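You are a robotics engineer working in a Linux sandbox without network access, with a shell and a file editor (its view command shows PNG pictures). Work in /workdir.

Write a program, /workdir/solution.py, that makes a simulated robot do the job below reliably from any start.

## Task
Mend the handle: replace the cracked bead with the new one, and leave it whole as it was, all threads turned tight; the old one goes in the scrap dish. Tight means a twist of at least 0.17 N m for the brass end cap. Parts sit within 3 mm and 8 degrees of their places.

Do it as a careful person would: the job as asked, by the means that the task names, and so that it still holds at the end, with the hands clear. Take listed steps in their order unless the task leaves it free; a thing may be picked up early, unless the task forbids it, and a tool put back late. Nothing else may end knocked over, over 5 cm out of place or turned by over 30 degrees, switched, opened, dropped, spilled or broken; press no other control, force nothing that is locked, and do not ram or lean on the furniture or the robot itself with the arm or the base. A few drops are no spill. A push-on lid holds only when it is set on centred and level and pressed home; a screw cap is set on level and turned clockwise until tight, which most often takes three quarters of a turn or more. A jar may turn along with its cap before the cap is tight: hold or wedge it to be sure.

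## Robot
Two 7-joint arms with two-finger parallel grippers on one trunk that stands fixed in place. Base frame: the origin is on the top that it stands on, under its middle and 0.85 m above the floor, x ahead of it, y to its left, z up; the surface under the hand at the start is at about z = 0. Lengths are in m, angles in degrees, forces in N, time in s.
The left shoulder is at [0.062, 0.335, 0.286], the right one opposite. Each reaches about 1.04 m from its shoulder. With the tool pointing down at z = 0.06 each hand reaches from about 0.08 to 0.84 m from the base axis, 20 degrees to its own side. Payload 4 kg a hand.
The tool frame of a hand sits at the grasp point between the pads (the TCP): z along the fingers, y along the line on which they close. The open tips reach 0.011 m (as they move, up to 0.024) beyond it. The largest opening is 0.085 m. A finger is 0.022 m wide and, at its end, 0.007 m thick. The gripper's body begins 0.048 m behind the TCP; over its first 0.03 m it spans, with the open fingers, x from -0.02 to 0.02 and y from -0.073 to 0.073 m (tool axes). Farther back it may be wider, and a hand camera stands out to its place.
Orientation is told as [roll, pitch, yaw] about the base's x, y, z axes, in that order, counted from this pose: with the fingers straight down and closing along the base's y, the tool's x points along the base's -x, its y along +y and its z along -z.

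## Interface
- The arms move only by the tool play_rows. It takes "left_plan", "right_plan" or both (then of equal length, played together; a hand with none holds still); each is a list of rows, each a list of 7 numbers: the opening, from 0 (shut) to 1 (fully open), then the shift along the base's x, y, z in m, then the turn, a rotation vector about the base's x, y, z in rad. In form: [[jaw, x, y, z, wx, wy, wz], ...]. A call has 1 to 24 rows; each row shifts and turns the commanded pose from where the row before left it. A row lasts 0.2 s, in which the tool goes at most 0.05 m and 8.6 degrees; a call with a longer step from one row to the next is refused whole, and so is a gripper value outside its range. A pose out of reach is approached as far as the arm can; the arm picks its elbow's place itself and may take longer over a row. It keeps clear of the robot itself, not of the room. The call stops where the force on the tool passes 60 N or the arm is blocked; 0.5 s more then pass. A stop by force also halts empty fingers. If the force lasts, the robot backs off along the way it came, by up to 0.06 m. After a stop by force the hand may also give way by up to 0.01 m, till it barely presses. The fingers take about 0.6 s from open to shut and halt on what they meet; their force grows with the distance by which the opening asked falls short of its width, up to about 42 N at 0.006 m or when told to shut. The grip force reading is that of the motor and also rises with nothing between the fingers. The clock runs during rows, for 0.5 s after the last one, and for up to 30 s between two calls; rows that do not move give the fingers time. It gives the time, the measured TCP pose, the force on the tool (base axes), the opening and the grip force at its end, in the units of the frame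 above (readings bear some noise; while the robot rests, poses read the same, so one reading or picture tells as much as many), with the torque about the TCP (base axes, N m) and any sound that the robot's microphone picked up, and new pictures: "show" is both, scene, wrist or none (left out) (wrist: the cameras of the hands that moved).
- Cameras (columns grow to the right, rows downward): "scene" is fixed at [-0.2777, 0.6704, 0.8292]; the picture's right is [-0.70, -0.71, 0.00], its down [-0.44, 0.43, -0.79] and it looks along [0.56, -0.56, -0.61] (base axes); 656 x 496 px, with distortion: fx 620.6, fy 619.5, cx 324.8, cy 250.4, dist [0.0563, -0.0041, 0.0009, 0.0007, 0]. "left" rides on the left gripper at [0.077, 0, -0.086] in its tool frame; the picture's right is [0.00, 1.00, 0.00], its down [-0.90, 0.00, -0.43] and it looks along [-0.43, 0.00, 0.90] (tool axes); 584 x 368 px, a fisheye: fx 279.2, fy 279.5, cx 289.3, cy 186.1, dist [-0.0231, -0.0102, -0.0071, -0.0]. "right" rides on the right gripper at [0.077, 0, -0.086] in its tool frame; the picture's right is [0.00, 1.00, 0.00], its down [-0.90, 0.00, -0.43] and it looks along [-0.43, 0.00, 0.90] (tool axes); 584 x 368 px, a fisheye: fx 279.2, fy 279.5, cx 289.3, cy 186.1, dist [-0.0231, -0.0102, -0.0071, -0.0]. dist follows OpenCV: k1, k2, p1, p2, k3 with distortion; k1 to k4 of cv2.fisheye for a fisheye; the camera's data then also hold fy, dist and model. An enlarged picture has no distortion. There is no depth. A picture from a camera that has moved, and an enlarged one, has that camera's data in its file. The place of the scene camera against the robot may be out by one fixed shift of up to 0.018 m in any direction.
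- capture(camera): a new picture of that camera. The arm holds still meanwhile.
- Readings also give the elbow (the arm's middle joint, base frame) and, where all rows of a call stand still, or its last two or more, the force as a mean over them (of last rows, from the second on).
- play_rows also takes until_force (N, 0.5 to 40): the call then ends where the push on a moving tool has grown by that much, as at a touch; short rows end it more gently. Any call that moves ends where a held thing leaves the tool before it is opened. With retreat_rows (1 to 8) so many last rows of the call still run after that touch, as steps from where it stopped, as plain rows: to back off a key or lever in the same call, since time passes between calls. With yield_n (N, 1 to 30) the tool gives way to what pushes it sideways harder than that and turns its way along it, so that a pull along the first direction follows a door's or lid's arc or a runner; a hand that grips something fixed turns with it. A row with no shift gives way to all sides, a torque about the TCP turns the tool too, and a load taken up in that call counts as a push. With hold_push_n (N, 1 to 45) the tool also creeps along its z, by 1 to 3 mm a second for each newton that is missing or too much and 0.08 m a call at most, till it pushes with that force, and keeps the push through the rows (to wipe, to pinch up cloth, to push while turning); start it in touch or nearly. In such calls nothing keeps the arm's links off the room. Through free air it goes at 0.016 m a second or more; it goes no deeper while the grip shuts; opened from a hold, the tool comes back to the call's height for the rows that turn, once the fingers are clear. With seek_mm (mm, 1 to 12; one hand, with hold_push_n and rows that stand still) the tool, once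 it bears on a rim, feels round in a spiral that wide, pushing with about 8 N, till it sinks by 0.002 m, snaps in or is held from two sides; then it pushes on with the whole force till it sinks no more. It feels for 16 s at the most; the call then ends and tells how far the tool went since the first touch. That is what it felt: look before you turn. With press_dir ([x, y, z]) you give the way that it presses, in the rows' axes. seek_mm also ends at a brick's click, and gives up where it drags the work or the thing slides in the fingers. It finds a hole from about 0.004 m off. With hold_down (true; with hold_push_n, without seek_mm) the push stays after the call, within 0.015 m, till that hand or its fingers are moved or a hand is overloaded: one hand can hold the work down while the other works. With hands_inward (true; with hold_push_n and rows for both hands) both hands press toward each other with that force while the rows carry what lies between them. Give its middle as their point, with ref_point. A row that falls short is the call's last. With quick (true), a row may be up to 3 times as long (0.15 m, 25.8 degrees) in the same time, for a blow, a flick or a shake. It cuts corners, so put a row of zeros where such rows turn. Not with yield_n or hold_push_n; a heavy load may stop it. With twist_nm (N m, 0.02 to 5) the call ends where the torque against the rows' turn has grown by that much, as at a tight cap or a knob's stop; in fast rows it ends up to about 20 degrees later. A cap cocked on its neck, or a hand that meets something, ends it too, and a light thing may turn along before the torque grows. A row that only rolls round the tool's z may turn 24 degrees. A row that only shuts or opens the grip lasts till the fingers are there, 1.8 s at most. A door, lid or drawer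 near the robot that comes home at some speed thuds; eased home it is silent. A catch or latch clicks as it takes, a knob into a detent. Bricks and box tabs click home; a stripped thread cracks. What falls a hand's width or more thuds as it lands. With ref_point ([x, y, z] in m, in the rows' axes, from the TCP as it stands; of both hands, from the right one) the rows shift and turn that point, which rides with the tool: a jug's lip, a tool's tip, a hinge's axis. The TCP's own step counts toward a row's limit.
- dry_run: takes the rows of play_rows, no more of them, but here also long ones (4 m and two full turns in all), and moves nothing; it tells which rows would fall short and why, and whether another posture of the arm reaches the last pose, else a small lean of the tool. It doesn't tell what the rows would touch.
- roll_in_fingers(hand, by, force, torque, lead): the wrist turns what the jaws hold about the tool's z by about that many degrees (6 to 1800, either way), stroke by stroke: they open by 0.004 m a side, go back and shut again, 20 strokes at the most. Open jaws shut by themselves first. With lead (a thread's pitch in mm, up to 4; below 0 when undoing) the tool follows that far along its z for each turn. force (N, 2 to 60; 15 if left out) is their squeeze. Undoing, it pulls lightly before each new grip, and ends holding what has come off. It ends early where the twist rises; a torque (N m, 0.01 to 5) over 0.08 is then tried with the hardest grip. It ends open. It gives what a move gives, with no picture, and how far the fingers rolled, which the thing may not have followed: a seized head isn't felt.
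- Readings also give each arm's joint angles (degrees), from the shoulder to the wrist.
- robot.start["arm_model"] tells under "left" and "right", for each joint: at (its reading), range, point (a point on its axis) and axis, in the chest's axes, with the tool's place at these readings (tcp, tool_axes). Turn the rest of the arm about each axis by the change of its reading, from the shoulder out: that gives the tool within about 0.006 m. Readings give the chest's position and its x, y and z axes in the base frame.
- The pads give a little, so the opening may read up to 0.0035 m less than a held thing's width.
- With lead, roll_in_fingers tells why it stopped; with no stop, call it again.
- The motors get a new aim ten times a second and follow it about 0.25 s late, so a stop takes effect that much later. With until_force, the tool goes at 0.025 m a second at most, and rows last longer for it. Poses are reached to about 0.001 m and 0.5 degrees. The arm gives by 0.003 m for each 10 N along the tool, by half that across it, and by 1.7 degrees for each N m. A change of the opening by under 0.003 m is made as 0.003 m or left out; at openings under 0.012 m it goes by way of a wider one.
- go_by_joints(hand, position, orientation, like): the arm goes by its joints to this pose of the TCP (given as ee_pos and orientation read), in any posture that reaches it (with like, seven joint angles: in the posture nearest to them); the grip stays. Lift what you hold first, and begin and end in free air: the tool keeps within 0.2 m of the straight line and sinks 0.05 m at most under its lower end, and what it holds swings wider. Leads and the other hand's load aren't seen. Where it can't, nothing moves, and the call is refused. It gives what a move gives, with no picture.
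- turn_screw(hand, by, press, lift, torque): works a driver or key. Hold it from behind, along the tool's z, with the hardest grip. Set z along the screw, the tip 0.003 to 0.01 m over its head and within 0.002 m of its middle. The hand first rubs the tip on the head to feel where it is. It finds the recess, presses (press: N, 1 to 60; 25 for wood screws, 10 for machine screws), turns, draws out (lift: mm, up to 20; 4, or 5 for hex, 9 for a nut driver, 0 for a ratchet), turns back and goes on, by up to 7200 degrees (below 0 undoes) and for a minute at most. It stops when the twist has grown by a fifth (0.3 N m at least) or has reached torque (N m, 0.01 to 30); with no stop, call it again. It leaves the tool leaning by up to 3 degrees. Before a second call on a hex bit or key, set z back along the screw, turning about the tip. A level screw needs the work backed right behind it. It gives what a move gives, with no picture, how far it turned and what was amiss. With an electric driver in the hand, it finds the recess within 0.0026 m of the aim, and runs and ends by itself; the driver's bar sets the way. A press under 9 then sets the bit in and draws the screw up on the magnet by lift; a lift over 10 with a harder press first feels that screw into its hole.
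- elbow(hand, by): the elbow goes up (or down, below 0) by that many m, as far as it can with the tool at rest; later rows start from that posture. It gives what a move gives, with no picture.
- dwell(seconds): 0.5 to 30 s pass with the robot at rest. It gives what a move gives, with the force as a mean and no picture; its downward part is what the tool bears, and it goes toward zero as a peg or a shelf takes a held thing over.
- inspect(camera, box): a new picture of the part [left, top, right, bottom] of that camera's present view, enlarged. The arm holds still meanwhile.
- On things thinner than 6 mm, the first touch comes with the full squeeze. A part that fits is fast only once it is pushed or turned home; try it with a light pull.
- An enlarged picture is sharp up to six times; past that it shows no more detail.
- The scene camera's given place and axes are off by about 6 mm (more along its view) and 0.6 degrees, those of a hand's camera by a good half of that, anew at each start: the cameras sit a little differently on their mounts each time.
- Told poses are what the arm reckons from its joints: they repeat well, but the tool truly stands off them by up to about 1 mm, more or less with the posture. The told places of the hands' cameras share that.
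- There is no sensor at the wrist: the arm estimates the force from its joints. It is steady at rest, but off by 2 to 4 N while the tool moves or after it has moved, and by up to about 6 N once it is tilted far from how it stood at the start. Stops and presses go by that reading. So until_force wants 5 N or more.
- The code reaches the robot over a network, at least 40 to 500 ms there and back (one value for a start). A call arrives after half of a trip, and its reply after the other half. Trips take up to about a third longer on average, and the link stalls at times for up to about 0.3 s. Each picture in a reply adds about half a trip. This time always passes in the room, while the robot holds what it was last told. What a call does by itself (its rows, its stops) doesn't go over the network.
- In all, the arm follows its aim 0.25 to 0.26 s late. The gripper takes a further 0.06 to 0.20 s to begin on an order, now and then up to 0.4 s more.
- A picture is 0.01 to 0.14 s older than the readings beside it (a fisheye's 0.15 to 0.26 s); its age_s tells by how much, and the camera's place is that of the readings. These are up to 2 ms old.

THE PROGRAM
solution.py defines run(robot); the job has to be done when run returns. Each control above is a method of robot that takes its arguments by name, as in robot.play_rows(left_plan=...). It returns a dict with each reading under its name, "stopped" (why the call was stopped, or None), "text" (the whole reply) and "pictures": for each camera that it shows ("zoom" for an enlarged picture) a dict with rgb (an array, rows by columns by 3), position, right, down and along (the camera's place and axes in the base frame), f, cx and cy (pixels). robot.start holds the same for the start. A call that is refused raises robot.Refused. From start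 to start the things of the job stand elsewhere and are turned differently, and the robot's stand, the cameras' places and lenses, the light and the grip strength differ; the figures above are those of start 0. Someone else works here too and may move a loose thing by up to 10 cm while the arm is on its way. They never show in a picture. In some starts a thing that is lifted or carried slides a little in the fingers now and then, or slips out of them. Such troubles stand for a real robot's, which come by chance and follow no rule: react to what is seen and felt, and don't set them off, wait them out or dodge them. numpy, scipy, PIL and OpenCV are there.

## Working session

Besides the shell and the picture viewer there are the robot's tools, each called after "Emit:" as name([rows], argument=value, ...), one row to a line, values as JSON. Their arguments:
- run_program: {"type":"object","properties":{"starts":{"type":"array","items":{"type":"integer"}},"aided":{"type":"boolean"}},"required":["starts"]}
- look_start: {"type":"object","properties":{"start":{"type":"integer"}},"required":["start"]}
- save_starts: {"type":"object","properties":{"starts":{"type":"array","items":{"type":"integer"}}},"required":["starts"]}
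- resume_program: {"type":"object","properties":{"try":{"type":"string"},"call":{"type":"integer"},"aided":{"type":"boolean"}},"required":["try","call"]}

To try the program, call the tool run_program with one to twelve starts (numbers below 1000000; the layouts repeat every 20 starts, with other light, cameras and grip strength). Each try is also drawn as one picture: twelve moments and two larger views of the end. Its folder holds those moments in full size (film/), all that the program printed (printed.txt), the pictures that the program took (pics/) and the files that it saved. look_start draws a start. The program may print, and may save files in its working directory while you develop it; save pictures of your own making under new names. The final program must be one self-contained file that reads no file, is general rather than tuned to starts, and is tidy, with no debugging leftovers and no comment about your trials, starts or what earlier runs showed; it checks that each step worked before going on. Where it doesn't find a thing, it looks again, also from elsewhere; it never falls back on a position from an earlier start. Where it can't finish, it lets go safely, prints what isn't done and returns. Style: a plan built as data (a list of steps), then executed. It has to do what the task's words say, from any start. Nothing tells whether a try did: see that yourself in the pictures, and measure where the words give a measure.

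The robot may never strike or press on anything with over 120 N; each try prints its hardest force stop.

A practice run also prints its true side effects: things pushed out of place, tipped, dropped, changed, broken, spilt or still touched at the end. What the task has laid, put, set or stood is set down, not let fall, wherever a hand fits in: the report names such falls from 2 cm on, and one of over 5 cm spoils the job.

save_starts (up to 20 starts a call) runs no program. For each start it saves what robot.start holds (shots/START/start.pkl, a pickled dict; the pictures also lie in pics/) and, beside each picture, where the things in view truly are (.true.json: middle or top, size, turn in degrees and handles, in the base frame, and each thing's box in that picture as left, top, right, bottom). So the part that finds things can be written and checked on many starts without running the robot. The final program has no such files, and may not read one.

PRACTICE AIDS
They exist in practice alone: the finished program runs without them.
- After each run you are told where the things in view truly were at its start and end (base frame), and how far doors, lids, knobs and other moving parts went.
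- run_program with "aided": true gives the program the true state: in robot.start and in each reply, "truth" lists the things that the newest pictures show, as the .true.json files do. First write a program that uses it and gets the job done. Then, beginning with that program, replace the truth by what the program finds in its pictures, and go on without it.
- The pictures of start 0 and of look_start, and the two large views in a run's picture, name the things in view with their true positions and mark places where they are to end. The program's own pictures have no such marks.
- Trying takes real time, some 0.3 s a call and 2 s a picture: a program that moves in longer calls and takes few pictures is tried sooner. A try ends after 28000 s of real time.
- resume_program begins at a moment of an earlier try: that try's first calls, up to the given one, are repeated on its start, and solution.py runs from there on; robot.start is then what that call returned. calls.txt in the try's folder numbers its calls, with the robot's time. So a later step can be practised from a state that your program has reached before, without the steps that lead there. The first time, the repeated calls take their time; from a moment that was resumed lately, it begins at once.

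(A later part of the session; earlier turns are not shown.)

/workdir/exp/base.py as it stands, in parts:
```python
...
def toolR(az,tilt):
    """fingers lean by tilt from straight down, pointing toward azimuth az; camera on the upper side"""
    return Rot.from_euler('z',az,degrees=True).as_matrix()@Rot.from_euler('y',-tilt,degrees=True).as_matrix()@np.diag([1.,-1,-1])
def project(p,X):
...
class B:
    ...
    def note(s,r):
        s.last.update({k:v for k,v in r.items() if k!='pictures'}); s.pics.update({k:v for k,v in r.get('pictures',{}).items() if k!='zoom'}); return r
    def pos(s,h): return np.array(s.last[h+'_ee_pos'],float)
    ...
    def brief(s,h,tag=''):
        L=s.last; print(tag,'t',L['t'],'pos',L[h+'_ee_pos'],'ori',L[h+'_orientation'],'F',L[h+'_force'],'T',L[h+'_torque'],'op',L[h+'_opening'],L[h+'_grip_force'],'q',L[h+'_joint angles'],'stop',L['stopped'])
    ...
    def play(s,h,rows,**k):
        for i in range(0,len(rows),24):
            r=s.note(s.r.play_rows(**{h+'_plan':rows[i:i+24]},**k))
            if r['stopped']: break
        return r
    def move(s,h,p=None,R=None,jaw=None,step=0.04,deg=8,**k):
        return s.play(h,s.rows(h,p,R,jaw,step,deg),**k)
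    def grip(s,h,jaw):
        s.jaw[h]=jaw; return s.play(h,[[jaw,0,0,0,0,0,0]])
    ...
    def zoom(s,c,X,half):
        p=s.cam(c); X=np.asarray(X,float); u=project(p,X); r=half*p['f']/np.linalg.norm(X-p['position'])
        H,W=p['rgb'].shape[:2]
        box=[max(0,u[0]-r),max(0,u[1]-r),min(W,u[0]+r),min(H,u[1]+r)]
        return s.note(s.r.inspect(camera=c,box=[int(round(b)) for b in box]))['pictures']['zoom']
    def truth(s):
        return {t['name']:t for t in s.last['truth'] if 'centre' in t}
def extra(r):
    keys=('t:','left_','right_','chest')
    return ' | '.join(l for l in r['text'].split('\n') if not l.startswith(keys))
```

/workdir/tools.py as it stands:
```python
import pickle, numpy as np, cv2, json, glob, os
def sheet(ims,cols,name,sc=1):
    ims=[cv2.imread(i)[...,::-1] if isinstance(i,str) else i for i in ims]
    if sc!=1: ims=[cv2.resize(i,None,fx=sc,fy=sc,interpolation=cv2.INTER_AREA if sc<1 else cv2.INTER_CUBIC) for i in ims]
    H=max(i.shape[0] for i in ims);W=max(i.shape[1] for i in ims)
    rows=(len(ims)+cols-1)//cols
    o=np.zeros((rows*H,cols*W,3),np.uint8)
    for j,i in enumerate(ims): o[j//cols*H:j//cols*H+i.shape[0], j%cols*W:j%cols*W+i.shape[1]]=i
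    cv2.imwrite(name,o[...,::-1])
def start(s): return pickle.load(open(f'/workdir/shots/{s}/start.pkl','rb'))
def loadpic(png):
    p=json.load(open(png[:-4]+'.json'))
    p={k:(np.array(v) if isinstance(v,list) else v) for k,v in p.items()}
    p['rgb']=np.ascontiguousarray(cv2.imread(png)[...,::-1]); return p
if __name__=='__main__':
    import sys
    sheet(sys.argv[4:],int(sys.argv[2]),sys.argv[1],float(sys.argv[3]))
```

```bash
cd /workdir; ls runs/006_start12; python3 - <<'EOF'
import sys; sys.path.insert(0,'exp')
from base import *; from tools import *
np.set_printoptions(precision=4,suppress=True)
out=pickle.load(open('runs/006_start12/hand.pkl','rb'))
ims=[]
for i,(z,t,R) in enumerate(out):
    im=cv2.resize(z['rgb'],None,fx=1,fy=1); im=np.uint8(255*(im/255.)**0.6)
    ax=1 if i>0 else 0
    for a in np.arange(-0.12,0.121,0.02):
        P=np.zeros((2,3)); P[:,ax]=a; P[:,2]=[-0.22,0.04]
        u=project(z,t+P@R.T); cv2.polylines(im,[np.int32(u*16)],False,(255,0,0) if abs(a)>1e-6 else (0,255,0),1,cv2.LINE_AA,4)
    for a in np.arange(-0.22,0.041,0.02):
        P=np.zeros((2,3)); P[:,2]=a; P[:,ax]=[-0.12,0.12]
        u=project(z,t+P@R.T); cv2.polylines(im,[np.int32(u*16)],False,(255,0,0) if abs(a)>1e-6 else (0,255,0),1,cv2.LINE_AA,4)
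    ims.append(im)
sheet(ims,3,'view/a.png',1.1)
EOF
```

```text
calls.txt
film
film.png
hand.pkl
pics
printed.txt
solution.py
```

View /workdir/view/a.png

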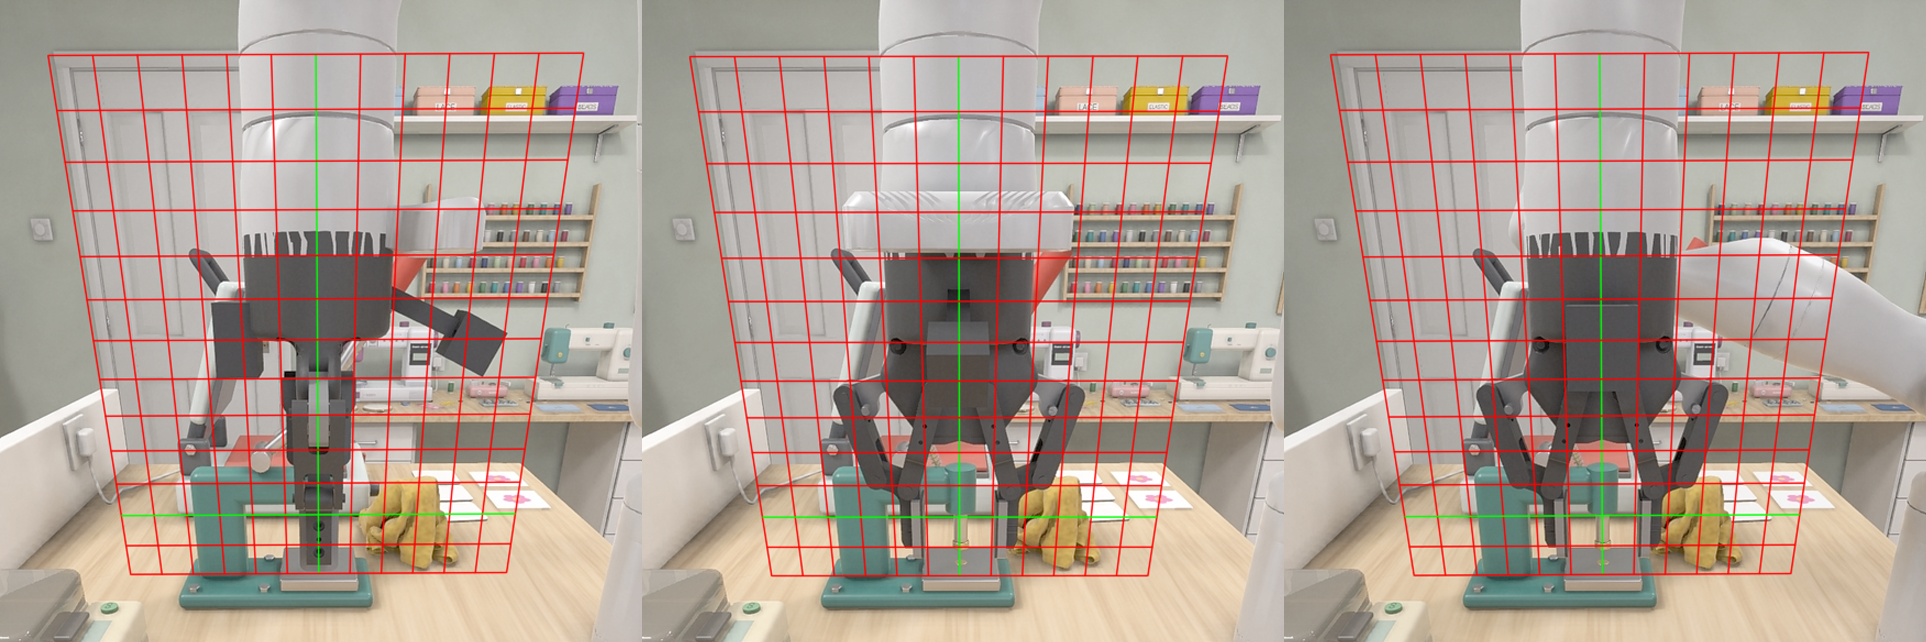

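```bash
cd /workdir
sed -n 22,50p runs/005_start2/calls.txt | tr '\n' ';'
cat > exp/e5.py <<'EOF'
def run(robot):
    np.set_printoptions(precision=2,suppress=True,linewidth=200)
    b=B(robot); h='left'; b.jaw[h]=0; c=np.array([0.208,0,0.]); Z=np.array([0,0,1.])
    R=toolR(-140,62); off=R@np.array([-0.005,0,0.013])
    p0=b.pos(h); cmd=np.zeros(3)
    def step(d,still=0,n=1):
        nonlocal cmd
        d=np.array(d)*1e-3; cmd=cmd+d
        b.play(h,[[0,*map(float,d/n),0,0,0]]*n+[[0]*7]*still)
        print(d*1e3,still,'cmd',cmd*1e3,'is',(b.pos(h)-p0)*1e3,b.last[h+'_orientation'],b.last[h+'_force'])
    step([0,0,0],3); step([0,0,0],3)
    for i in range(4): step([0.3,0,0],2)
    for i in range(3): step([0,-0.5,0],2)
    step([0,0,0],5)
    step([20,0,0]); step([0,0,0]); step([0,0,0],4); step([-20,0,0],3); step([0,0,0],4)
    step([0,0,30],3);step([0,0,-30],3,6);step([0,20,0],3,4);step([0,-20,0],3,4); step([0,0,0],10)
    step([0,0,50],3);step([0,0,-50],3,12)
EOF
cat exp/base.py exp/e5.py > solution.py
```

```text
22 187.5 s capture;23 189.0 s play_rows;24 189.2 s inspect;25 192.9 s play_rows;26 195.0 s play_rows;27 196.8 s play_rows;28 198.4 s play_rows;29 200.1 s play_rows;30 202.3 s play_rows;31 204.0 s play_rows;32 204.3 s inspect;33 205.6 s play_rows;34 207.2 s play_rows;35 207.5 s inspect;36 209.0 s play_rows;37 209.2 s inspect;38 210.9 s play_rows;39 211.2 s inspect;40 211.6 s capture;41 212.8 s play_rows;42 213.0 s inspect;43 214.7 s play_rows;44 216.7 s play_rows;45 218.3 s play_rows;
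```

Emit:
resume_program(try="005_start2", call=38, aided=true)

```text
start 2: the program ran to its end; ended at 250 s after 22 calls; force stops 0; side effects: bead purple is still touched; picture: runs/007_start2/film.png
truly, at the start (base frame, m): brown bead middle [0.208, 0.0, 0.081], turned -90.0 degrees; orange bead middle [0.208, 0.0, 0.102], turned -90.0 degrees; new bead middle [0.143, 0.201, 0.02], turned -39.0 degrees; green bead middle [0.208, 0.0, 0.144], turned -90.0 degrees; teal bead middle [0.208, 0.0, 0.165], turned -90.0 degrees; blue bead middle [0.208, 0.0, 0.186], turned -90.0 degrees; purple bead middle [0.208, 0.0, 0.207], turned -90.0 degrees; brass end cap middle [0.208, 0.0, 0.235], turned -90.0 degrees; cracked bead middle [0.208, 0.0, 0.123], turned -90.0 degrees; scrap dish top [0.238, -0.14, 0.013], turned -90.0 degrees; label printer power switch middle [0.64, -0.21, 0.073], turned to -7.0 degrees (shut -7.0, open 7.0); eyelet press lever middle [0.395, -0.48, 0.299], turned to -0.0 degrees (shut 0.0, open 50.0); parcel scale tare button middle [0.614, -0.095, 0.019], slid to -0.0 (shut 0.0, open 0.002); label printer print button middle [0.64, -0.305, 0.07], slid to -0.0 (shut 0.0, open 0.002); scrap dish middle [0.238, -0.14, 0.019], turned -90.0 degrees; label printer lid middle [0.716, -0.26, 0.095], turned to -0.0 degrees (shut 0.0, open 100.0)
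truly, at the end (base frame, m): brown bead middle [0.208, 0.0, 0.081], turned -90.0 degrees; orange bead middle [0.208, 0.0, 0.102], turned -90.0 degrees; new bead middle [0.143, 0.201, 0.02], turned -39.0 degrees; green bead middle [0.208, 0.0, 0.144], turned -90.0 degrees; teal bead middle [0.208, 0.0, 0.165], turned -90.0 degrees; blue bead middle [0.208, 0.0, 0.186], turned -89.0 degrees; purple bead middle [0.207, -0.003, 0.26], turned -90.0 degrees; brass end cap middle [0.291, -0.07, 0.026], turned -99.0 degrees; cracked bead middle [0.208, 0.0, 0.123], turned -90.0 degrees; scrap dish top [0.237, -0.142, 0.013], turned -90.0 degrees; eyelet press lever middle [0.395, -0.48, 0.299], turned to -0.0 degrees (shut 0.0, open 50.0); handle vice middle [0.212, 0.0, 0.119], turned -90.0 degrees; mending board middle [0.208, 0.0, 0.005], turned -90.0 degrees; scrap dish middle [0.237, -0.142, 0.019], turned -90.0 degrees; eyelet press ram middle [0.42, -0.48, 0.109], slid to -0.0 (shut 0.0, open 0.022); label printer print button middle [0.64, -0.305, 0.07], slid to -0.0 (shut 0.0, open 0.002)
truly, parts that move: label printer power switch turns from -7 (shut) to 7 (open) degrees: -7 at the start, -7 to -7 on the way, -7 at the end; eyelet press lever turns from 0 (shut) to 50 (open) degrees: -0 at the start, -0 to -0 on the way, -0 at the end; parcel scale tare button slides from 0 (shut) to 2 (open) mm: -0 at the start, -0 to -0 on the way, -0 at the end; label printer print button slides from 0 (shut) to 2 (open) mm: -0 at the start, -0 to -0 on the way, -0 at the end; label printer lid turns from 0 (shut) to 100 (open) degrees: -0 at the start, -0 to -0 on the way, -0 at the end; work table second drawer slides from 0 (shut) to 296 (open) mm: 0 at the start, 0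 to 0 on the way, 0 at the end; eyelet press ram slides from 0 (shut) to 22 (open) mm: -0 at the start, -0 to -0 on the way, -0 at the end
[0. 0. 0.] 3 cmd [0. 0. 0.] is [ 0.1  0.1 -0.1] [-0.5, 62.2, 39.3] [-2.6, -0.3, -3.5]
[0. 0. 0.] 3 cmd [0. 0. 0.] is [ 0.1  0.1 -0.1] [-0.5, 62.2, 39.3] [-2.5, -0.1, -3.5]
[0.3 0.  0. ] 2 cmd [0.3 0.  0. ] is [ 0.1  0.1 -0.1] [-0.5, 62.2, 39.3] [-2.5, -0.3, -3.4]
[0.3 0.  0. ] 2 cmd [0.6 0.  0. ] is [ 0.1  0.1 -0.1] [-0.5, 62.2, 39.3] [-2.7, -0.5, -3.6]
[0.3 0.  0. ] 2 cmd [0.9 0.  0. ] is [0.7 1.  0. ] [-0.5, 62.2, 39.3] [-2.3, -0.1, -3.5]
[0.3 0.  0. ] 2 cmd [1.2 0.  0. ] is [ 1.3  0.3 -0.2] [-0.5, 62.2, 39.3] [-2.7, -0.1, -3.3]
[ 0.  -0.5  0. ] 2 cmd [ 1.2 -0.5  0. ] is [ 1.3  0.3 -0.2] [-0.5, 62.2, 39.3] [-2.7, -0.1, -3.2]
[ 0.  -0.5  0. ] 2 cmd [ 1.2 -1.   0. ] is [ 0.8 -0.4 -0.1] [-0.5, 62.2, 39.3] [-2.0, 0.3, -3.2]
[ 0.  -0.5  0. ] 2 cmd [ 1.2 -1.5  0. ] is [ 1.6 -1.2  0. ] [-0.5, 62.2, 39.3] [-1.9, 0.4, -3.5]
[0. 0. 0.] 5 cmd [ 1.2 -1.5  0. ] is [ 1.6 -1.2  0. ] [-0.5, 62.2, 39.3] [-1.8, 0.4, -3.4]
[20.  0.  0.] 0 cmd [21.2 -1.5  0. ] is [21.1 -0.5 -0.2] [-0.5, 62.2, 39.3] [-2.1, -0.9, -3.1]
[0. 0. 0.] 0 cmd [21.2 -1.5  0. ] is [20.8 -0.5  0.1] [-0.6, 62.2, 39.2] [-2.2, -0.9, -3.1]
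[0. 0. 0.] 4 cmd [21.2 -1.5  0. ] is [20.9 -0.5  0. ] [-0.5, 62.2, 39.3] [-2.2, -0.8, -3.1]
[-20.   0.   0.] 3 cmd [ 1.2 -1.5  0. ] is [ 0.9 -0.8 -0.5] [-0.5, 62.2, 39.3] [-0.6, -0.8, -3.4]
[0. 0. 0.] 4 cmd [ 1.2 -1.5  0. ] is [ 1.  -0.9 -0.5] [-0.5, 62.2, 39.3] [-0.5, -0.7, -3.6]
[ 0.  0. 30.] 3 cmd [ 1.2 -1.5 30. ] is [ 0.9 -1.  30.3] [-0.5, 62.2, 39.3] [-1.9, -0.6, -3.1]
[  0.   0. -30.] 3 cmd [ 1.2 -1.5  0. ] is [ 0.8 -1.3  0.3] [-0.6, 62.2, 39.3] [-1.1, 0.4, -2.7]
[ 0. 20.  0.] 3 cmd [ 1.2 18.5  0. ] is [ 1.4 18.4  0. ] [-0.5, 62.2, 39.3] [-2.5, -1.7, -2.6]
[  0. -20.   0.] 3 cmd [ 1.2 -1.5  0. ] is [ 0.9 -0.8 -0.4] [-0.5, 62.2, 39.3] [-1.8, 0.1, -4.2]
[0. 0. 0.] 10 cmd [ 1.2 -1.5  0. ] is [ 0.9 -0.7 -0.4] [-0.5, 62.2, 39.3] [-1.9, 0.2, -3.9]
[ 0.  0. 50.] 3 cmd [ 1.2 -1.5 50. ] is [ 0.6 -1.5 50.5] [-0.6, 62.2, 39.2] [-1.6, -0.2, -3.8]
[  0.   0. -50.] 3 cmd [ 1.2 -1.5  0. ] is [ 0.9 -1.5  0. ] [-0.5, 62.2, 39.3] [-0.7, -1.2, -1.7]
```

```bash
cd /workdir
cat > exp/e6.py <<'EOF'
def run(robot):
    np.set_printoptions(precision=2,suppress=True,linewidth=200)
    b=B(robot); h='left'; b.jaw[h]=0; c=np.array([0.208,0,0.]); Z=np.array([0,0,1.])
    b.note(robot.capture(camera='left')); robot.start.update(b.last); robot.start['pictures']=dict(b.pics)
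    R=toolR(-140,62); off=R@np.array([-0.005,0,0.013])
    def tr(*ns):
        b.note(robot.capture(camera='left'))
        T=b.truth()
        return [[T[n][k] for k in('centre','yaw','tilt')] if n in T else None for n in ns]
    def go(d,**k):
        d=np.array(d,float); n=int(np.ceil(np.linalg.norm(d)/0.02)) or 1
        return b.play(h,[[b.jaw[h],*map(float,d/n),0,0,0]]*n,**k)
    top=np.array([0.2155,0.0064,0.2177+0.038])
    b.move(h,top)
    f=np.array([-.766,-.643,0]); s=np.array([.643,-.766,0])
    for d in (0*f,1.2*f,2*f,-2*f,2*s,3*f):
        for i in range(3):
            e=top+d*1e-3-b.pos(h)
            if np.linalg.norm(e[:2])>0.0004: go(e)
        p=b.pos(h)
        r=go([0,0,-0.025],until_force=6)
        print('off',(p-top)*1e3,'end',(b.pos(h)-top)*1e3,b.last['left_force'],bool(r['stopped']),tr('purple bead'))
        if d is not None and np.linalg.norm(d)>2.5 and r['stopped']:
            r=b.play(h,[[0]*7]*3,hold_push_n=8,seek_mm=4,press_dir=[0,0,-1]); print('seek',(b.pos(h)-top)*1e3,b.last['t'],extra(r),tr('purple bead'))
            break
        go([0,0,top[2]-b.pos(h)[2]])
    r=go([0,0,0.2177-0.003-b.pos(h)[2]],until_force=6); b.brief(h)
    b.grip(h,0.55); b.move(h,b.pos(h)-0.05*R[:,2]); b.move(h,[0.36,0.12,0.24],toolR(-140,75))
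    h='right'
    P=np.array(b.truth()['brass end cap']['centre']) if 'brass end cap' in b.truth() else np.array([0.291,-0.07,0])
    b.move(h,[0.291,-0.07,0.3],toolR(90,0),jaw=0.45); b.move(h,[0.291,-0.07,0.06],toolR(90,0)); b.move(h,[0.291,-0.07,0.033],toolR(90,0))
    b.grip(h,0); b.move(h,[0.291,-0.07,0.29]); b.move(h,[0.208,0,0.27],toolR(180,0)); b.move(h,[0.208,0,0.258],toolR(180,0)); print(tr('brass end cap')); b.brief(h)
    r=go([0,0,-0.018],until_force=6); b.brief(h); print(tr('brass end cap'))
    b.zoom('left',c+0.235*Z,0.03)
    for i in range(4):
        r=b.note(robot.roll_in_fingers(hand=h,by=540,force=25,lead=0.8,torque=0.25)); b.brief(h); print(extra(r), tr('brass end cap','handle vice'))
        if r['stopped']: break
EOF
cat exp/base.py exp/e6.py > solution.py
```

```text
(no output)
```

Emit:
resume_program(try="005_start2", call=38, aided=true)

```text
start 2: the program ran to its end; ended at 443 s after 50 calls; force stops 0; side effects: none; picture: runs/008_start2/film.png
truly, at the start (base frame, m): brown bead middle [0.208, 0.0, 0.081], turned -90.0 degrees; orange bead middle [0.208, 0.0, 0.102], turned -90.0 degrees; new bead middle [0.143, 0.201, 0.02], turned -39.0 degrees; green bead middle [0.208, 0.0, 0.144], turned -90.0 degrees; teal bead middle [0.208, 0.0, 0.165], turned -90.0 degrees; blue bead middle [0.208, 0.0, 0.186], turned -90.0 degrees; purple bead middle [0.208, 0.0, 0.207], turned -90.0 degrees; brass end cap middle [0.208, 0.0, 0.235], turned -90.0 degrees; cracked bead middle [0.208, 0.0, 0.123], turned -90.0 degrees; scrap dish top [0.238, -0.14, 0.013], turned -90.0 degrees; label printer power switch middle [0.64, -0.21, 0.073], turned to -7.0 degrees (shut -7.0, open 7.0); eyelet press lever middle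 [0.395, -0.48, 0.299], turned to -0.0 degrees (shut 0.0, open 50.0); parcel scale tare button middle [0.614, -0.095, 0.019], slid to -0.0 (shut 0.0, open 0.002); label printer print button middle [0.64, -0.305, 0.07], slid to -0.0 (shut 0.0, open 0.002); scrap dish middle [0.238, -0.14, 0.019], turned -90.0 degrees; label printer lid middle [0.716, -0.26, 0.095], turned to -0.0 degrees (shut 0.0, open 100.0)
truly, at the end (base frame, m): brown bead middle [0.208, 0.0, 0.081], turned -90.0 degrees; orange bead middle [0.208, 0.0, 0.102], turned -90.0 degrees; new bead middle [0.143, 0.201, 0.02], turned -39.0 degrees; green bead middle [0.208, 0.0, 0.144], turned -90.0 degrees; teal bead middle [0.208, 0.0, 0.165], turned -90.0 degrees; blue bead middle [0.208, 0.0, 0.186], turned -90.0 degrees; purple bead middle [0.208, 0.0, 0.207], turned -84.0 degrees; brass end cap middle [0.208, 0.0, 0.235], turned -34.0 degrees; cracked bead middle [0.208, 0.0, 0.123], turned -90.0 degrees; scrap dish top [0.237, -0.142, 0.013], turned -90.0 degrees; handle vice middle [0.212, 0.0, 0.119], turned -90.0 degrees; mending board middle [0.208, 0.0, 0.005], turned -90.0 degrees; scrap dish middle [0.237, -0.142, 0.019], turned -90.0 degrees; bag handle leaflet middle [0.7, 0.268, 0.133], turned -94.0 degrees; parcel scale tare button middle [0.614, -0.095, 0.019], slid to -0.0 (shut 0.0, open 0.002); work table second drawer middle [0.125, 0.145, -0.146], slid to 0.0 (shut 0.0, open 0.296)
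truly, parts that move: label printer power switch turns from -7 (shut) to 7 (open) degrees: -7 at the start, -7 to -7 on the way, -7 at the end; eyelet press lever turns from 0 (shut) to 50 (open) degrees: -0 at the start, -0 to -0 on the way, -0 at the end; parcel scale tare button slides from 0 (shut) to 2 (open) mm: -0 at the start, -0 to -0 on the way, -0 at the end; label printer print button slides from 0 (shut) to 2 (open) mm: -0 at the start, -0 to -0 on the way, -0 at the end; label printer lid turns from 0 (shut) to 100 (open) degrees: -0 at the start, -0 to -0 on the way, -0 at the end; eyelet press ram slides from 0 (shut) to 22 (open) mm: -0 at the start, -0 to -0 on the way, -0 at the end; work table second drawer slides from 0 (shut) to 296 (open) mm: 0 at the start, 0 to 0 on the way, 0 at the end
03, 0.24], -90.0, 0]]
off [2.2 1.7 0.2] end [  1.3   1.4 -15.6] [-1.2, -0.6, -3.8] True [[[0.208, 0.0, 0.23], -90.0, 0]]
off [ 1.3 -1.2  0. ] end [ 1.2 -0.6 -7.1] [-1.4, -1.4, -3.4] True [[[0.209, -0.001, 0.239], -86.0, 0]]
off [-2.5 -1.7 -0.3] end [-2.5 -1.6 -6.4] [-1.1, -0.2, -1.8] True [[[0.205, -0.002, 0.24], -86.0, 0]]
seek [  2.1   0.  -15.5] 242.9 left joints allow a turn about the tool's z of: [160.0, -340.0] | the left tool went since the first touch: [0.0045, 0.0017, -0.0092] | stopped in row 3 (left hand): it sank and bears again, or is held from two sides; the commanded pose is now the measured one [[[0.209, 0.0, 0.23], -86.0, 1]]
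 t 244.4 pos [0.2176, 0.0064, 0.2402] ori [0.1, 63.0, 39.8] F [-1.3, -1.7, -3.4] T [-0.3, 0.2, 0.04] op 0.0265 34.7 q [9.9, 33.6, -16.5, 113.8, -47.7, 75.3, 144.9] stop stopped in row 1 (left hand): the force on the tool changed by as much as was asked; the commanded pose now lies on the row's line, as far along as the tool got
[[[0.208, 0.0, 0.251], -10.0, 1]]
 t 263.0 pos [0.2084, 0.0003, 0.2583] ori [0.1, 0.2, 0.2] F [-1.8, -1.6, -0.5] T [0.22, -0.15, -0.2] op 0.0244 35.1 q [-72.4, -17.5, -121.7, 103.1, -16.2, 68.4, 135.8] stop None
 t 265.0 pos [0.2088, -0.0002, 0.2452] ori [0.0, 0.1, 0.2] F [-1.3, -1.5, 1.7] T [0.09, -0.03, -0.09] op 0.0244 35.0 q [-73.0, -18.6, -121.9, 104.6, -17.3, 66.4, 137.1] stop stopped in row 1 (right hand): the force on the tool changed by as much as was asked; the commanded pose now lies on the row's line, as far along as the tool got
[[[0.208, 0.0, 0.238], -10.0, 0]]
 t 323.1 pos [0.2081, 0.0, 0.244] ori [0.0, 0.7, -60.1] F [-1.2, 0.0, 0.3] T [0.02, -0.2, -0.11] op 0.0375 0.0 q [-62.9, -27.0, -102.1, 105.0, -28.8, 71.2, 89.2] stop None
fingers rolled: 540.0 | strokes: 7 [[[0.208, 0.0, 0.237], 170.0, 0], [[0.212, 0.0, 0.119], -90.0, 0]]
 t 381.0 pos [0.2082, 0.0, 0.244] ori [0.1, 1.1, -120.2] F [0.0, -0.5, -0.2] T [0.14, -0.03, -0.18] op 0.0375 0.1 q [-59.0, -38.3, -86.5, 105.6, -39.5, 79.0, 41.3] stop None
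fingers rolled: 540.0 | strokes: 6 [[[0.208, 0.0, 0.235], -9.0, 0], [[0.212, 0.0, 0.119], -90.0, 0]]
 t 442.2 pos [0.2073, 0.0, 0.2422] ori [1.0, 0.2, -21.8] F [-0.6, -1.3, 0.6] T [0.32, -0.17, -0.18] op 0.0375 0.1 q [-67.2, -20.9, -113.3, 105.9, -21.6, 66.2, 119.5] stop the twist at the wrist rose to the torque asked for
fingers rolled: 371.0 | strokes: 7 | stopped: the twist at the wrist rose to the torque asked for [[[0.208, 0.0, 0.235], -34.0, 0], [[0.212, 0.0, 0.119], -90.0, 0]]
```

```bash
cd /workdir; head -6 runs/008_start2/printed.txt | cut -c1-200; python3 - <<'EOF'
from tools import *
im=cv2.imread('runs/005_start2/pics/032_zoom.png')[300:584,170:440,::-1]
im2=cv2.imread(sorted(glob.glob('runs/008_start2/pics/*zoom.png'))[-1])[...,::-1]
sheet([cv2.resize(im,None,fx=2,fy=2,interpolation=cv2.INTER_CUBIC),im2],2,'view/a.png')
EOF
```

```text
off [ 0.1  0.1 -0.2] end [ 0.   0.7 -6.8] [-2.3, 0.6, -4.0] True [[[0.207, 0.0, 0.239], -90.0, 1]]
off [-1.2 -0.9 -0.3] end [-1.3 -1.2 -6.1] [-1.7, 0.0, -3.9] True [[[0.206, -0.002, 0.24], -90.0, 0]]
off [-1.3 -1.  -0.4] end [-1.8 -1.8 -6.4] [-0.9, -1.3, -3.1] True [[[0.205, -0.003, 0.24], -90.0, 0]]
off [2.2 1.7 0.2] end [  1.3   1.4 -15.6] [-1.2, -0.6, -3.8] True [[[0.208, 0.0, 0.23], -90.0, 0]]
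off [ 1.3 -1.2  0. ] end [ 1.2 -0.6 -7.1] [-1.4, -1.4, -3.4] True [[[0.209, -0.001, 0.239], -86.0, 0]]
off [-2.5 -1.7 -0.3] end [-2.5 -1.6 -6.4] [-1.1, -0.2, -1.8] True [[[0.205, -0.002, 0.24], -86.0, 0]]
```

View /workdir/view/a.png

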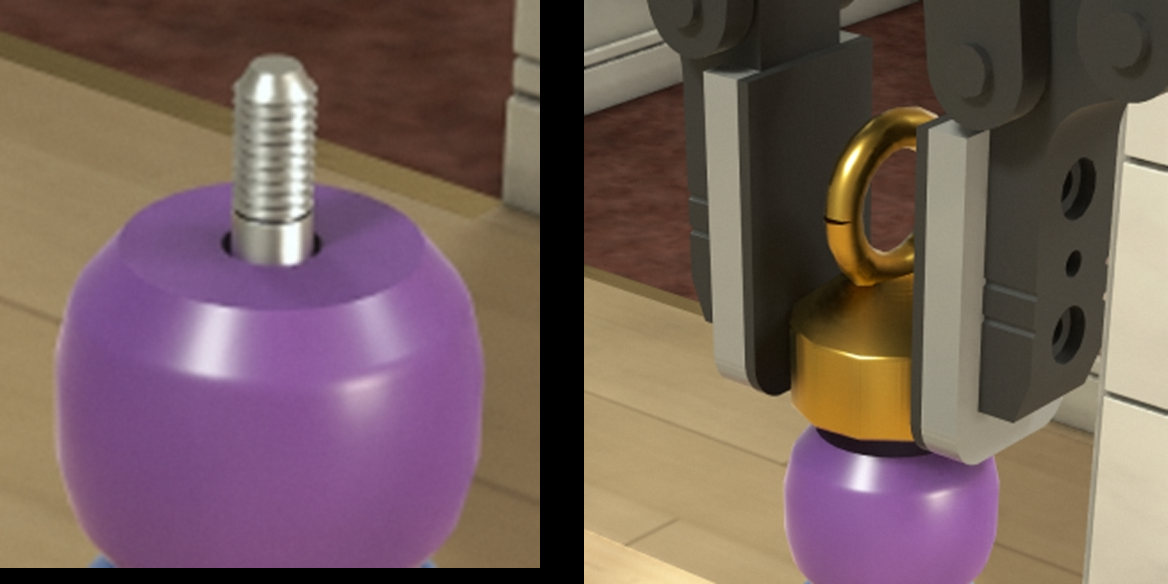

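```bash
cd /workdir
tail -12 runs/008_start2/calls.txt | tr '\n' ';'
cat > exp/e7.py <<'EOF'
def run(robot):
    np.set_printoptions(precision=2,suppress=True,linewidth=200)
    b=B(robot); h='right'; b.jaw[h]=0.45
    def tr(*ns):
        b.note(robot.capture(camera='left'))
        T=b.truth()
        return [[T[n][k] for k in('centre','yaw','tilt')] if n in T else None for n in ns]
    b.move(h,[0.208,0,0.242],toolR(180,0))
    for tq in (0.17,0.25,0.3,0.4,0.5,0.7,1.0,1.5):
        r=b.note(robot.roll_in_fingers(hand=h,by=90,force=25,lead=0.8,torque=tq)); print(tq,b.last['right_orientation'],extra(r), tr('brass end cap','handle vice'))
EOF
cat exp/base.py exp/e7.py > solution.py
```

```text
77 262.1 s play_rows;78 263.0 s play_rows;79 263.2 s capture;80 265.0 s play_rows;81 265.3 s capture;82 265.6 s inspect;83 323.1 s roll_in_fingers;84 323.4 s capture;85 381.0 s roll_in_fingers;86 381.2 s capture;87 442.2 s roll_in_fingers;88 442.5 s capture;
```

Emit:
resume_program(try="008_start2", call=88, aided=true)

```text
start 2: the program ran to its end; ended at 568 s after 17 calls; force stops 0; side effects: none; picture: runs/009_start2/film.png
truly, at the start (base frame, m): brown bead middle [0.208, 0.0, 0.081], turned -90.0 degrees; orange bead middle [0.208, 0.0, 0.102], turned -90.0 degrees; new bead middle [0.143, 0.201, 0.02], turned -39.0 degrees; green bead middle [0.208, 0.0, 0.144], turned -90.0 degrees; teal bead middle [0.208, 0.0, 0.165], turned -90.0 degrees; blue bead middle [0.208, 0.0, 0.186], turned -90.0 degrees; purple bead middle [0.208, 0.0, 0.207], turned -90.0 degrees; brass end cap middle [0.208, 0.0, 0.235], turned -90.0 degrees; cracked bead middle [0.208, 0.0, 0.123], turned -90.0 degrees; scrap dish top [0.238, -0.14, 0.013],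 turned -90.0 degrees; label printer power switch middle [0.64, -0.21, 0.073], turned to -7.0 degrees (shut -7.0, open 7.0); eyelet press lever middle [0.395, -0.48, 0.299], turned to -0.0 degrees (shut 0.0, open 50.0); parcel scale tare button middle [0.614, -0.095, 0.019], slid to -0.0 (shut 0.0, open 0.002); label printer print button middle [0.64, -0.305, 0.07], slid to -0.0 (shut 0.0, open 0.002); scrap dish middle [0.238, -0.14, 0.019], turned -90.0 degrees; label printer lid middle [0.716, -0.26, 0.095], turned to -0.0 degrees (shut 0.0, open 100.0)
truly, at the end (base frame, m): brown bead middle [0.208, 0.0, 0.081], turned -91.0 degrees; orange bead middle [0.208, 0.0, 0.102], turned -91.0 degrees; new bead middle [0.143, 0.201, 0.02], turned -39.0 degrees; green bead middle [0.208, 0.0, 0.144], turned -91.0 degrees; teal bead middle [0.208, 0.0, 0.165], turned -91.0 degrees; blue bead middle [0.208, 0.0, 0.186], turned -91.0 degrees; purple bead middle [0.208, 0.0, 0.207], turned -86.0 degrees; brass end cap middle [0.208, 0.0, 0.235], turned -46.0 degrees; cracked bead middle [0.208, 0.0, 0.123], turned -91.0 degrees; scrap dish top [0.237, -0.142, 0.013], turned -90.0 degrees; handle vice middle [0.212, 0.0, 0.119], turned -91.0 degrees; mending board middle [0.208, 0.0, 0.005], turned -90.0 degrees; scrap dish middle [0.237, -0.142, 0.019], turned -90.0 degrees; bag handle leaflet middle [0.7, 0.268, 0.133], turned -94.0 degrees; parcel scale tare button middle [0.614, -0.095, 0.019], slid to -0.0 (shut 0.0, open 0.002); work table second drawer middle [0.125, 0.145, -0.146], slid to 0.0 (shut 0.0, open 0.296)
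truly, parts that move: label printer power switch turns from -7 (shut) to 7 (open) degrees: -7 at the start, -7 to -7 on the way, -7 at the end; eyelet press lever turns from 0 (shut) to 50 (open) degrees: -0 at the start, -0 to -0 on the way, -0 at the end; parcel scale tare button slides from 0 (shut) to 2 (open) mm: -0 at the start, -0 to -0 on the way, -0 at the end; label printer print button slides from 0 (shut) to 2 (open) mm: -0 at the start, -0 to -0 on the way, -0 at the end; label printer lid turns from 0 (shut) to 100 (open) degrees: -0 at the start, -0 to -0 on the way, -0 at the end; eyelet press ram slides from 0 (shut) to 22 (open) mm: -0 at the start, -0 to -0 on the way, -0 at the end; work table second drawer slides from 0 (shut) to 296 (open) mm: 0 at the start, 0 to 0 on the way, 0 at the end
0.17 [-0.1, 0.1, -0.9] fingers rolled: 1.0 | strokes: 2 | stopped: the twist at the wrist rose to the torque asked for [[[0.208, 0.0, 0.235], -32.0, 0], [[0.212, 0.0, 0.119], -90.0, 0]]
0.25 [0.0, 0.2, -3.4] fingers rolled: 1.0 | strokes: 2 | stopped: the twist at the wrist rose to the torque asked for [[[0.208, 0.0, 0.235], -35.0, 0], [[0.212, 0.0, 0.119], -90.0, 0]]
0.3 [0.0, 0.2, -8.2] fingers rolled: 2.0 | strokes: 2 | stopped: the twist at the wrist rose to the torque asked for [[[0.208, 0.0, 0.235], -37.0, 0], [[0.212, 0.0, 0.119], -90.0, 0]]
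0.4 [0.0, 0.1, -98.5] fingers rolled: 90.0 | strokes: 2 [[[0.208, 0.0, 0.235], -41.0, 0], [[0.212, 0.0, 0.119], -90.0, 0]]
0.5 [-0.1, 0.3, -68.1] fingers rolled: 90.0 | strokes: 2 [[[0.208, 0.0, 0.235], -43.0, 0], [[0.212, 0.0, 0.119], -90.0, 0]]
0.7 [-0.1, 0.5, -97.8] fingers rolled: 90.0 | strokes: 2 [[[0.208, 0.0, 0.235], -44.0, 0], [[0.212, 0.0, 0.119], -90.0, 0]]
1.0 [0.1, 0.7, -67.6] fingers rolled: 90.0 | strokes: 2 [[[0.208, 0.0, 0.235], -45.0, 0], [[0.212, 0.0, 0.119], -91.0, 0]]
1.5 [-0.1, 0.6, -97.3] fingers rolled: 90.0 | strokes: 2 [[[0.208, 0.0, 0.235], -46.0, 0], [[0.212, 0.0, 0.119], -91.0, 0]]
```

```bash
cd /workdir
cat > exp/e8.py <<'EOF'
import pickle
def run(robot):
    b=B(robot); T=b.truth(); c=np.array(T['brass end cap']['centre'])*[1,1,0]; Z=np.array([0,0,1.]); out={}
    def keep(n,h,p): out[n]=dict(pic=p,pos=b.pos(h),R=b.R(h),opening=b.last[h+'_opening'],truth=b.truth())
    def still(h): b.play(h,[[b.jaw[h],0,0,0,0,0,0]]*3)
    far=c[0]>0.5
    b.move('right',[0.30,-0.33,0.5],jaw=0.5); still('right')
    keep('fingersR','right',b.zoom('right',b.pos('right'),0.042))
    h='left'; b.grip(h,0.5); still(h)
    keep('fingers',h,b.zoom(h,b.pos(h),0.042))
    az=-30 if far else -140
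    R=toolR(180,0) if far else toolR(az,25)
    b.move(h,c+[-0.05 if far else 0.02,0.08,0.36],R); still(h)
    keep('over',h,b.note(robot.capture(camera=h))['pictures'][h])
    P=np.array(T['new bead']['centre']); keep('newfar',h,b.zoom(h,P,0.04))
    if 'scrap dish' in b.truth(): keep('dish',h,b.zoom(h,np.array(b.truth()['scrap dish']['centre']),0.08))
    R=toolR(180,0)
    b.move(h,c+0.30*Z,R); b.move(h,c+0.285*Z,R); still(h); keep('cap_high',h,b.zoom(h,c+0.225*Z,0.035))
    b.move(h,c+0.243*Z,R); still(h); keep('cap_low',h,b.zoom(h,c+0.228*Z,0.026))
    b.grip(h,0); still(h); keep('cap_held',h,b.zoom(h,c+0.228*Z,0.026))
    b.grip(h,0.5); b.move(h,c+0.30*Z,R)
    if not far:
        R=toolR(-170,60); off=R@np.array([-0.005,0,0.013])
        if T['new bead']['tilt']!=90:
            b.move(h,[P[0],P[1],0.31]-off,R); b.move(h,P+0.04*Z-off,R); still(h); keep('new_pre',h,b.zoom(h,P,0.028))
            b.move(h,P+0.001*Z-off,R,until_force=8); b.grip(h,0); b.move(h,P+0.05*Z-off,R); still(h); keep('new_held',h,b.zoom(h,b.pos(h)+off,0.024))
    pickle.dump(out,open('data.pkl','wb'))
EOF
cat exp/base.py exp/e8.py > solution.py
```

```text
(no output)
```

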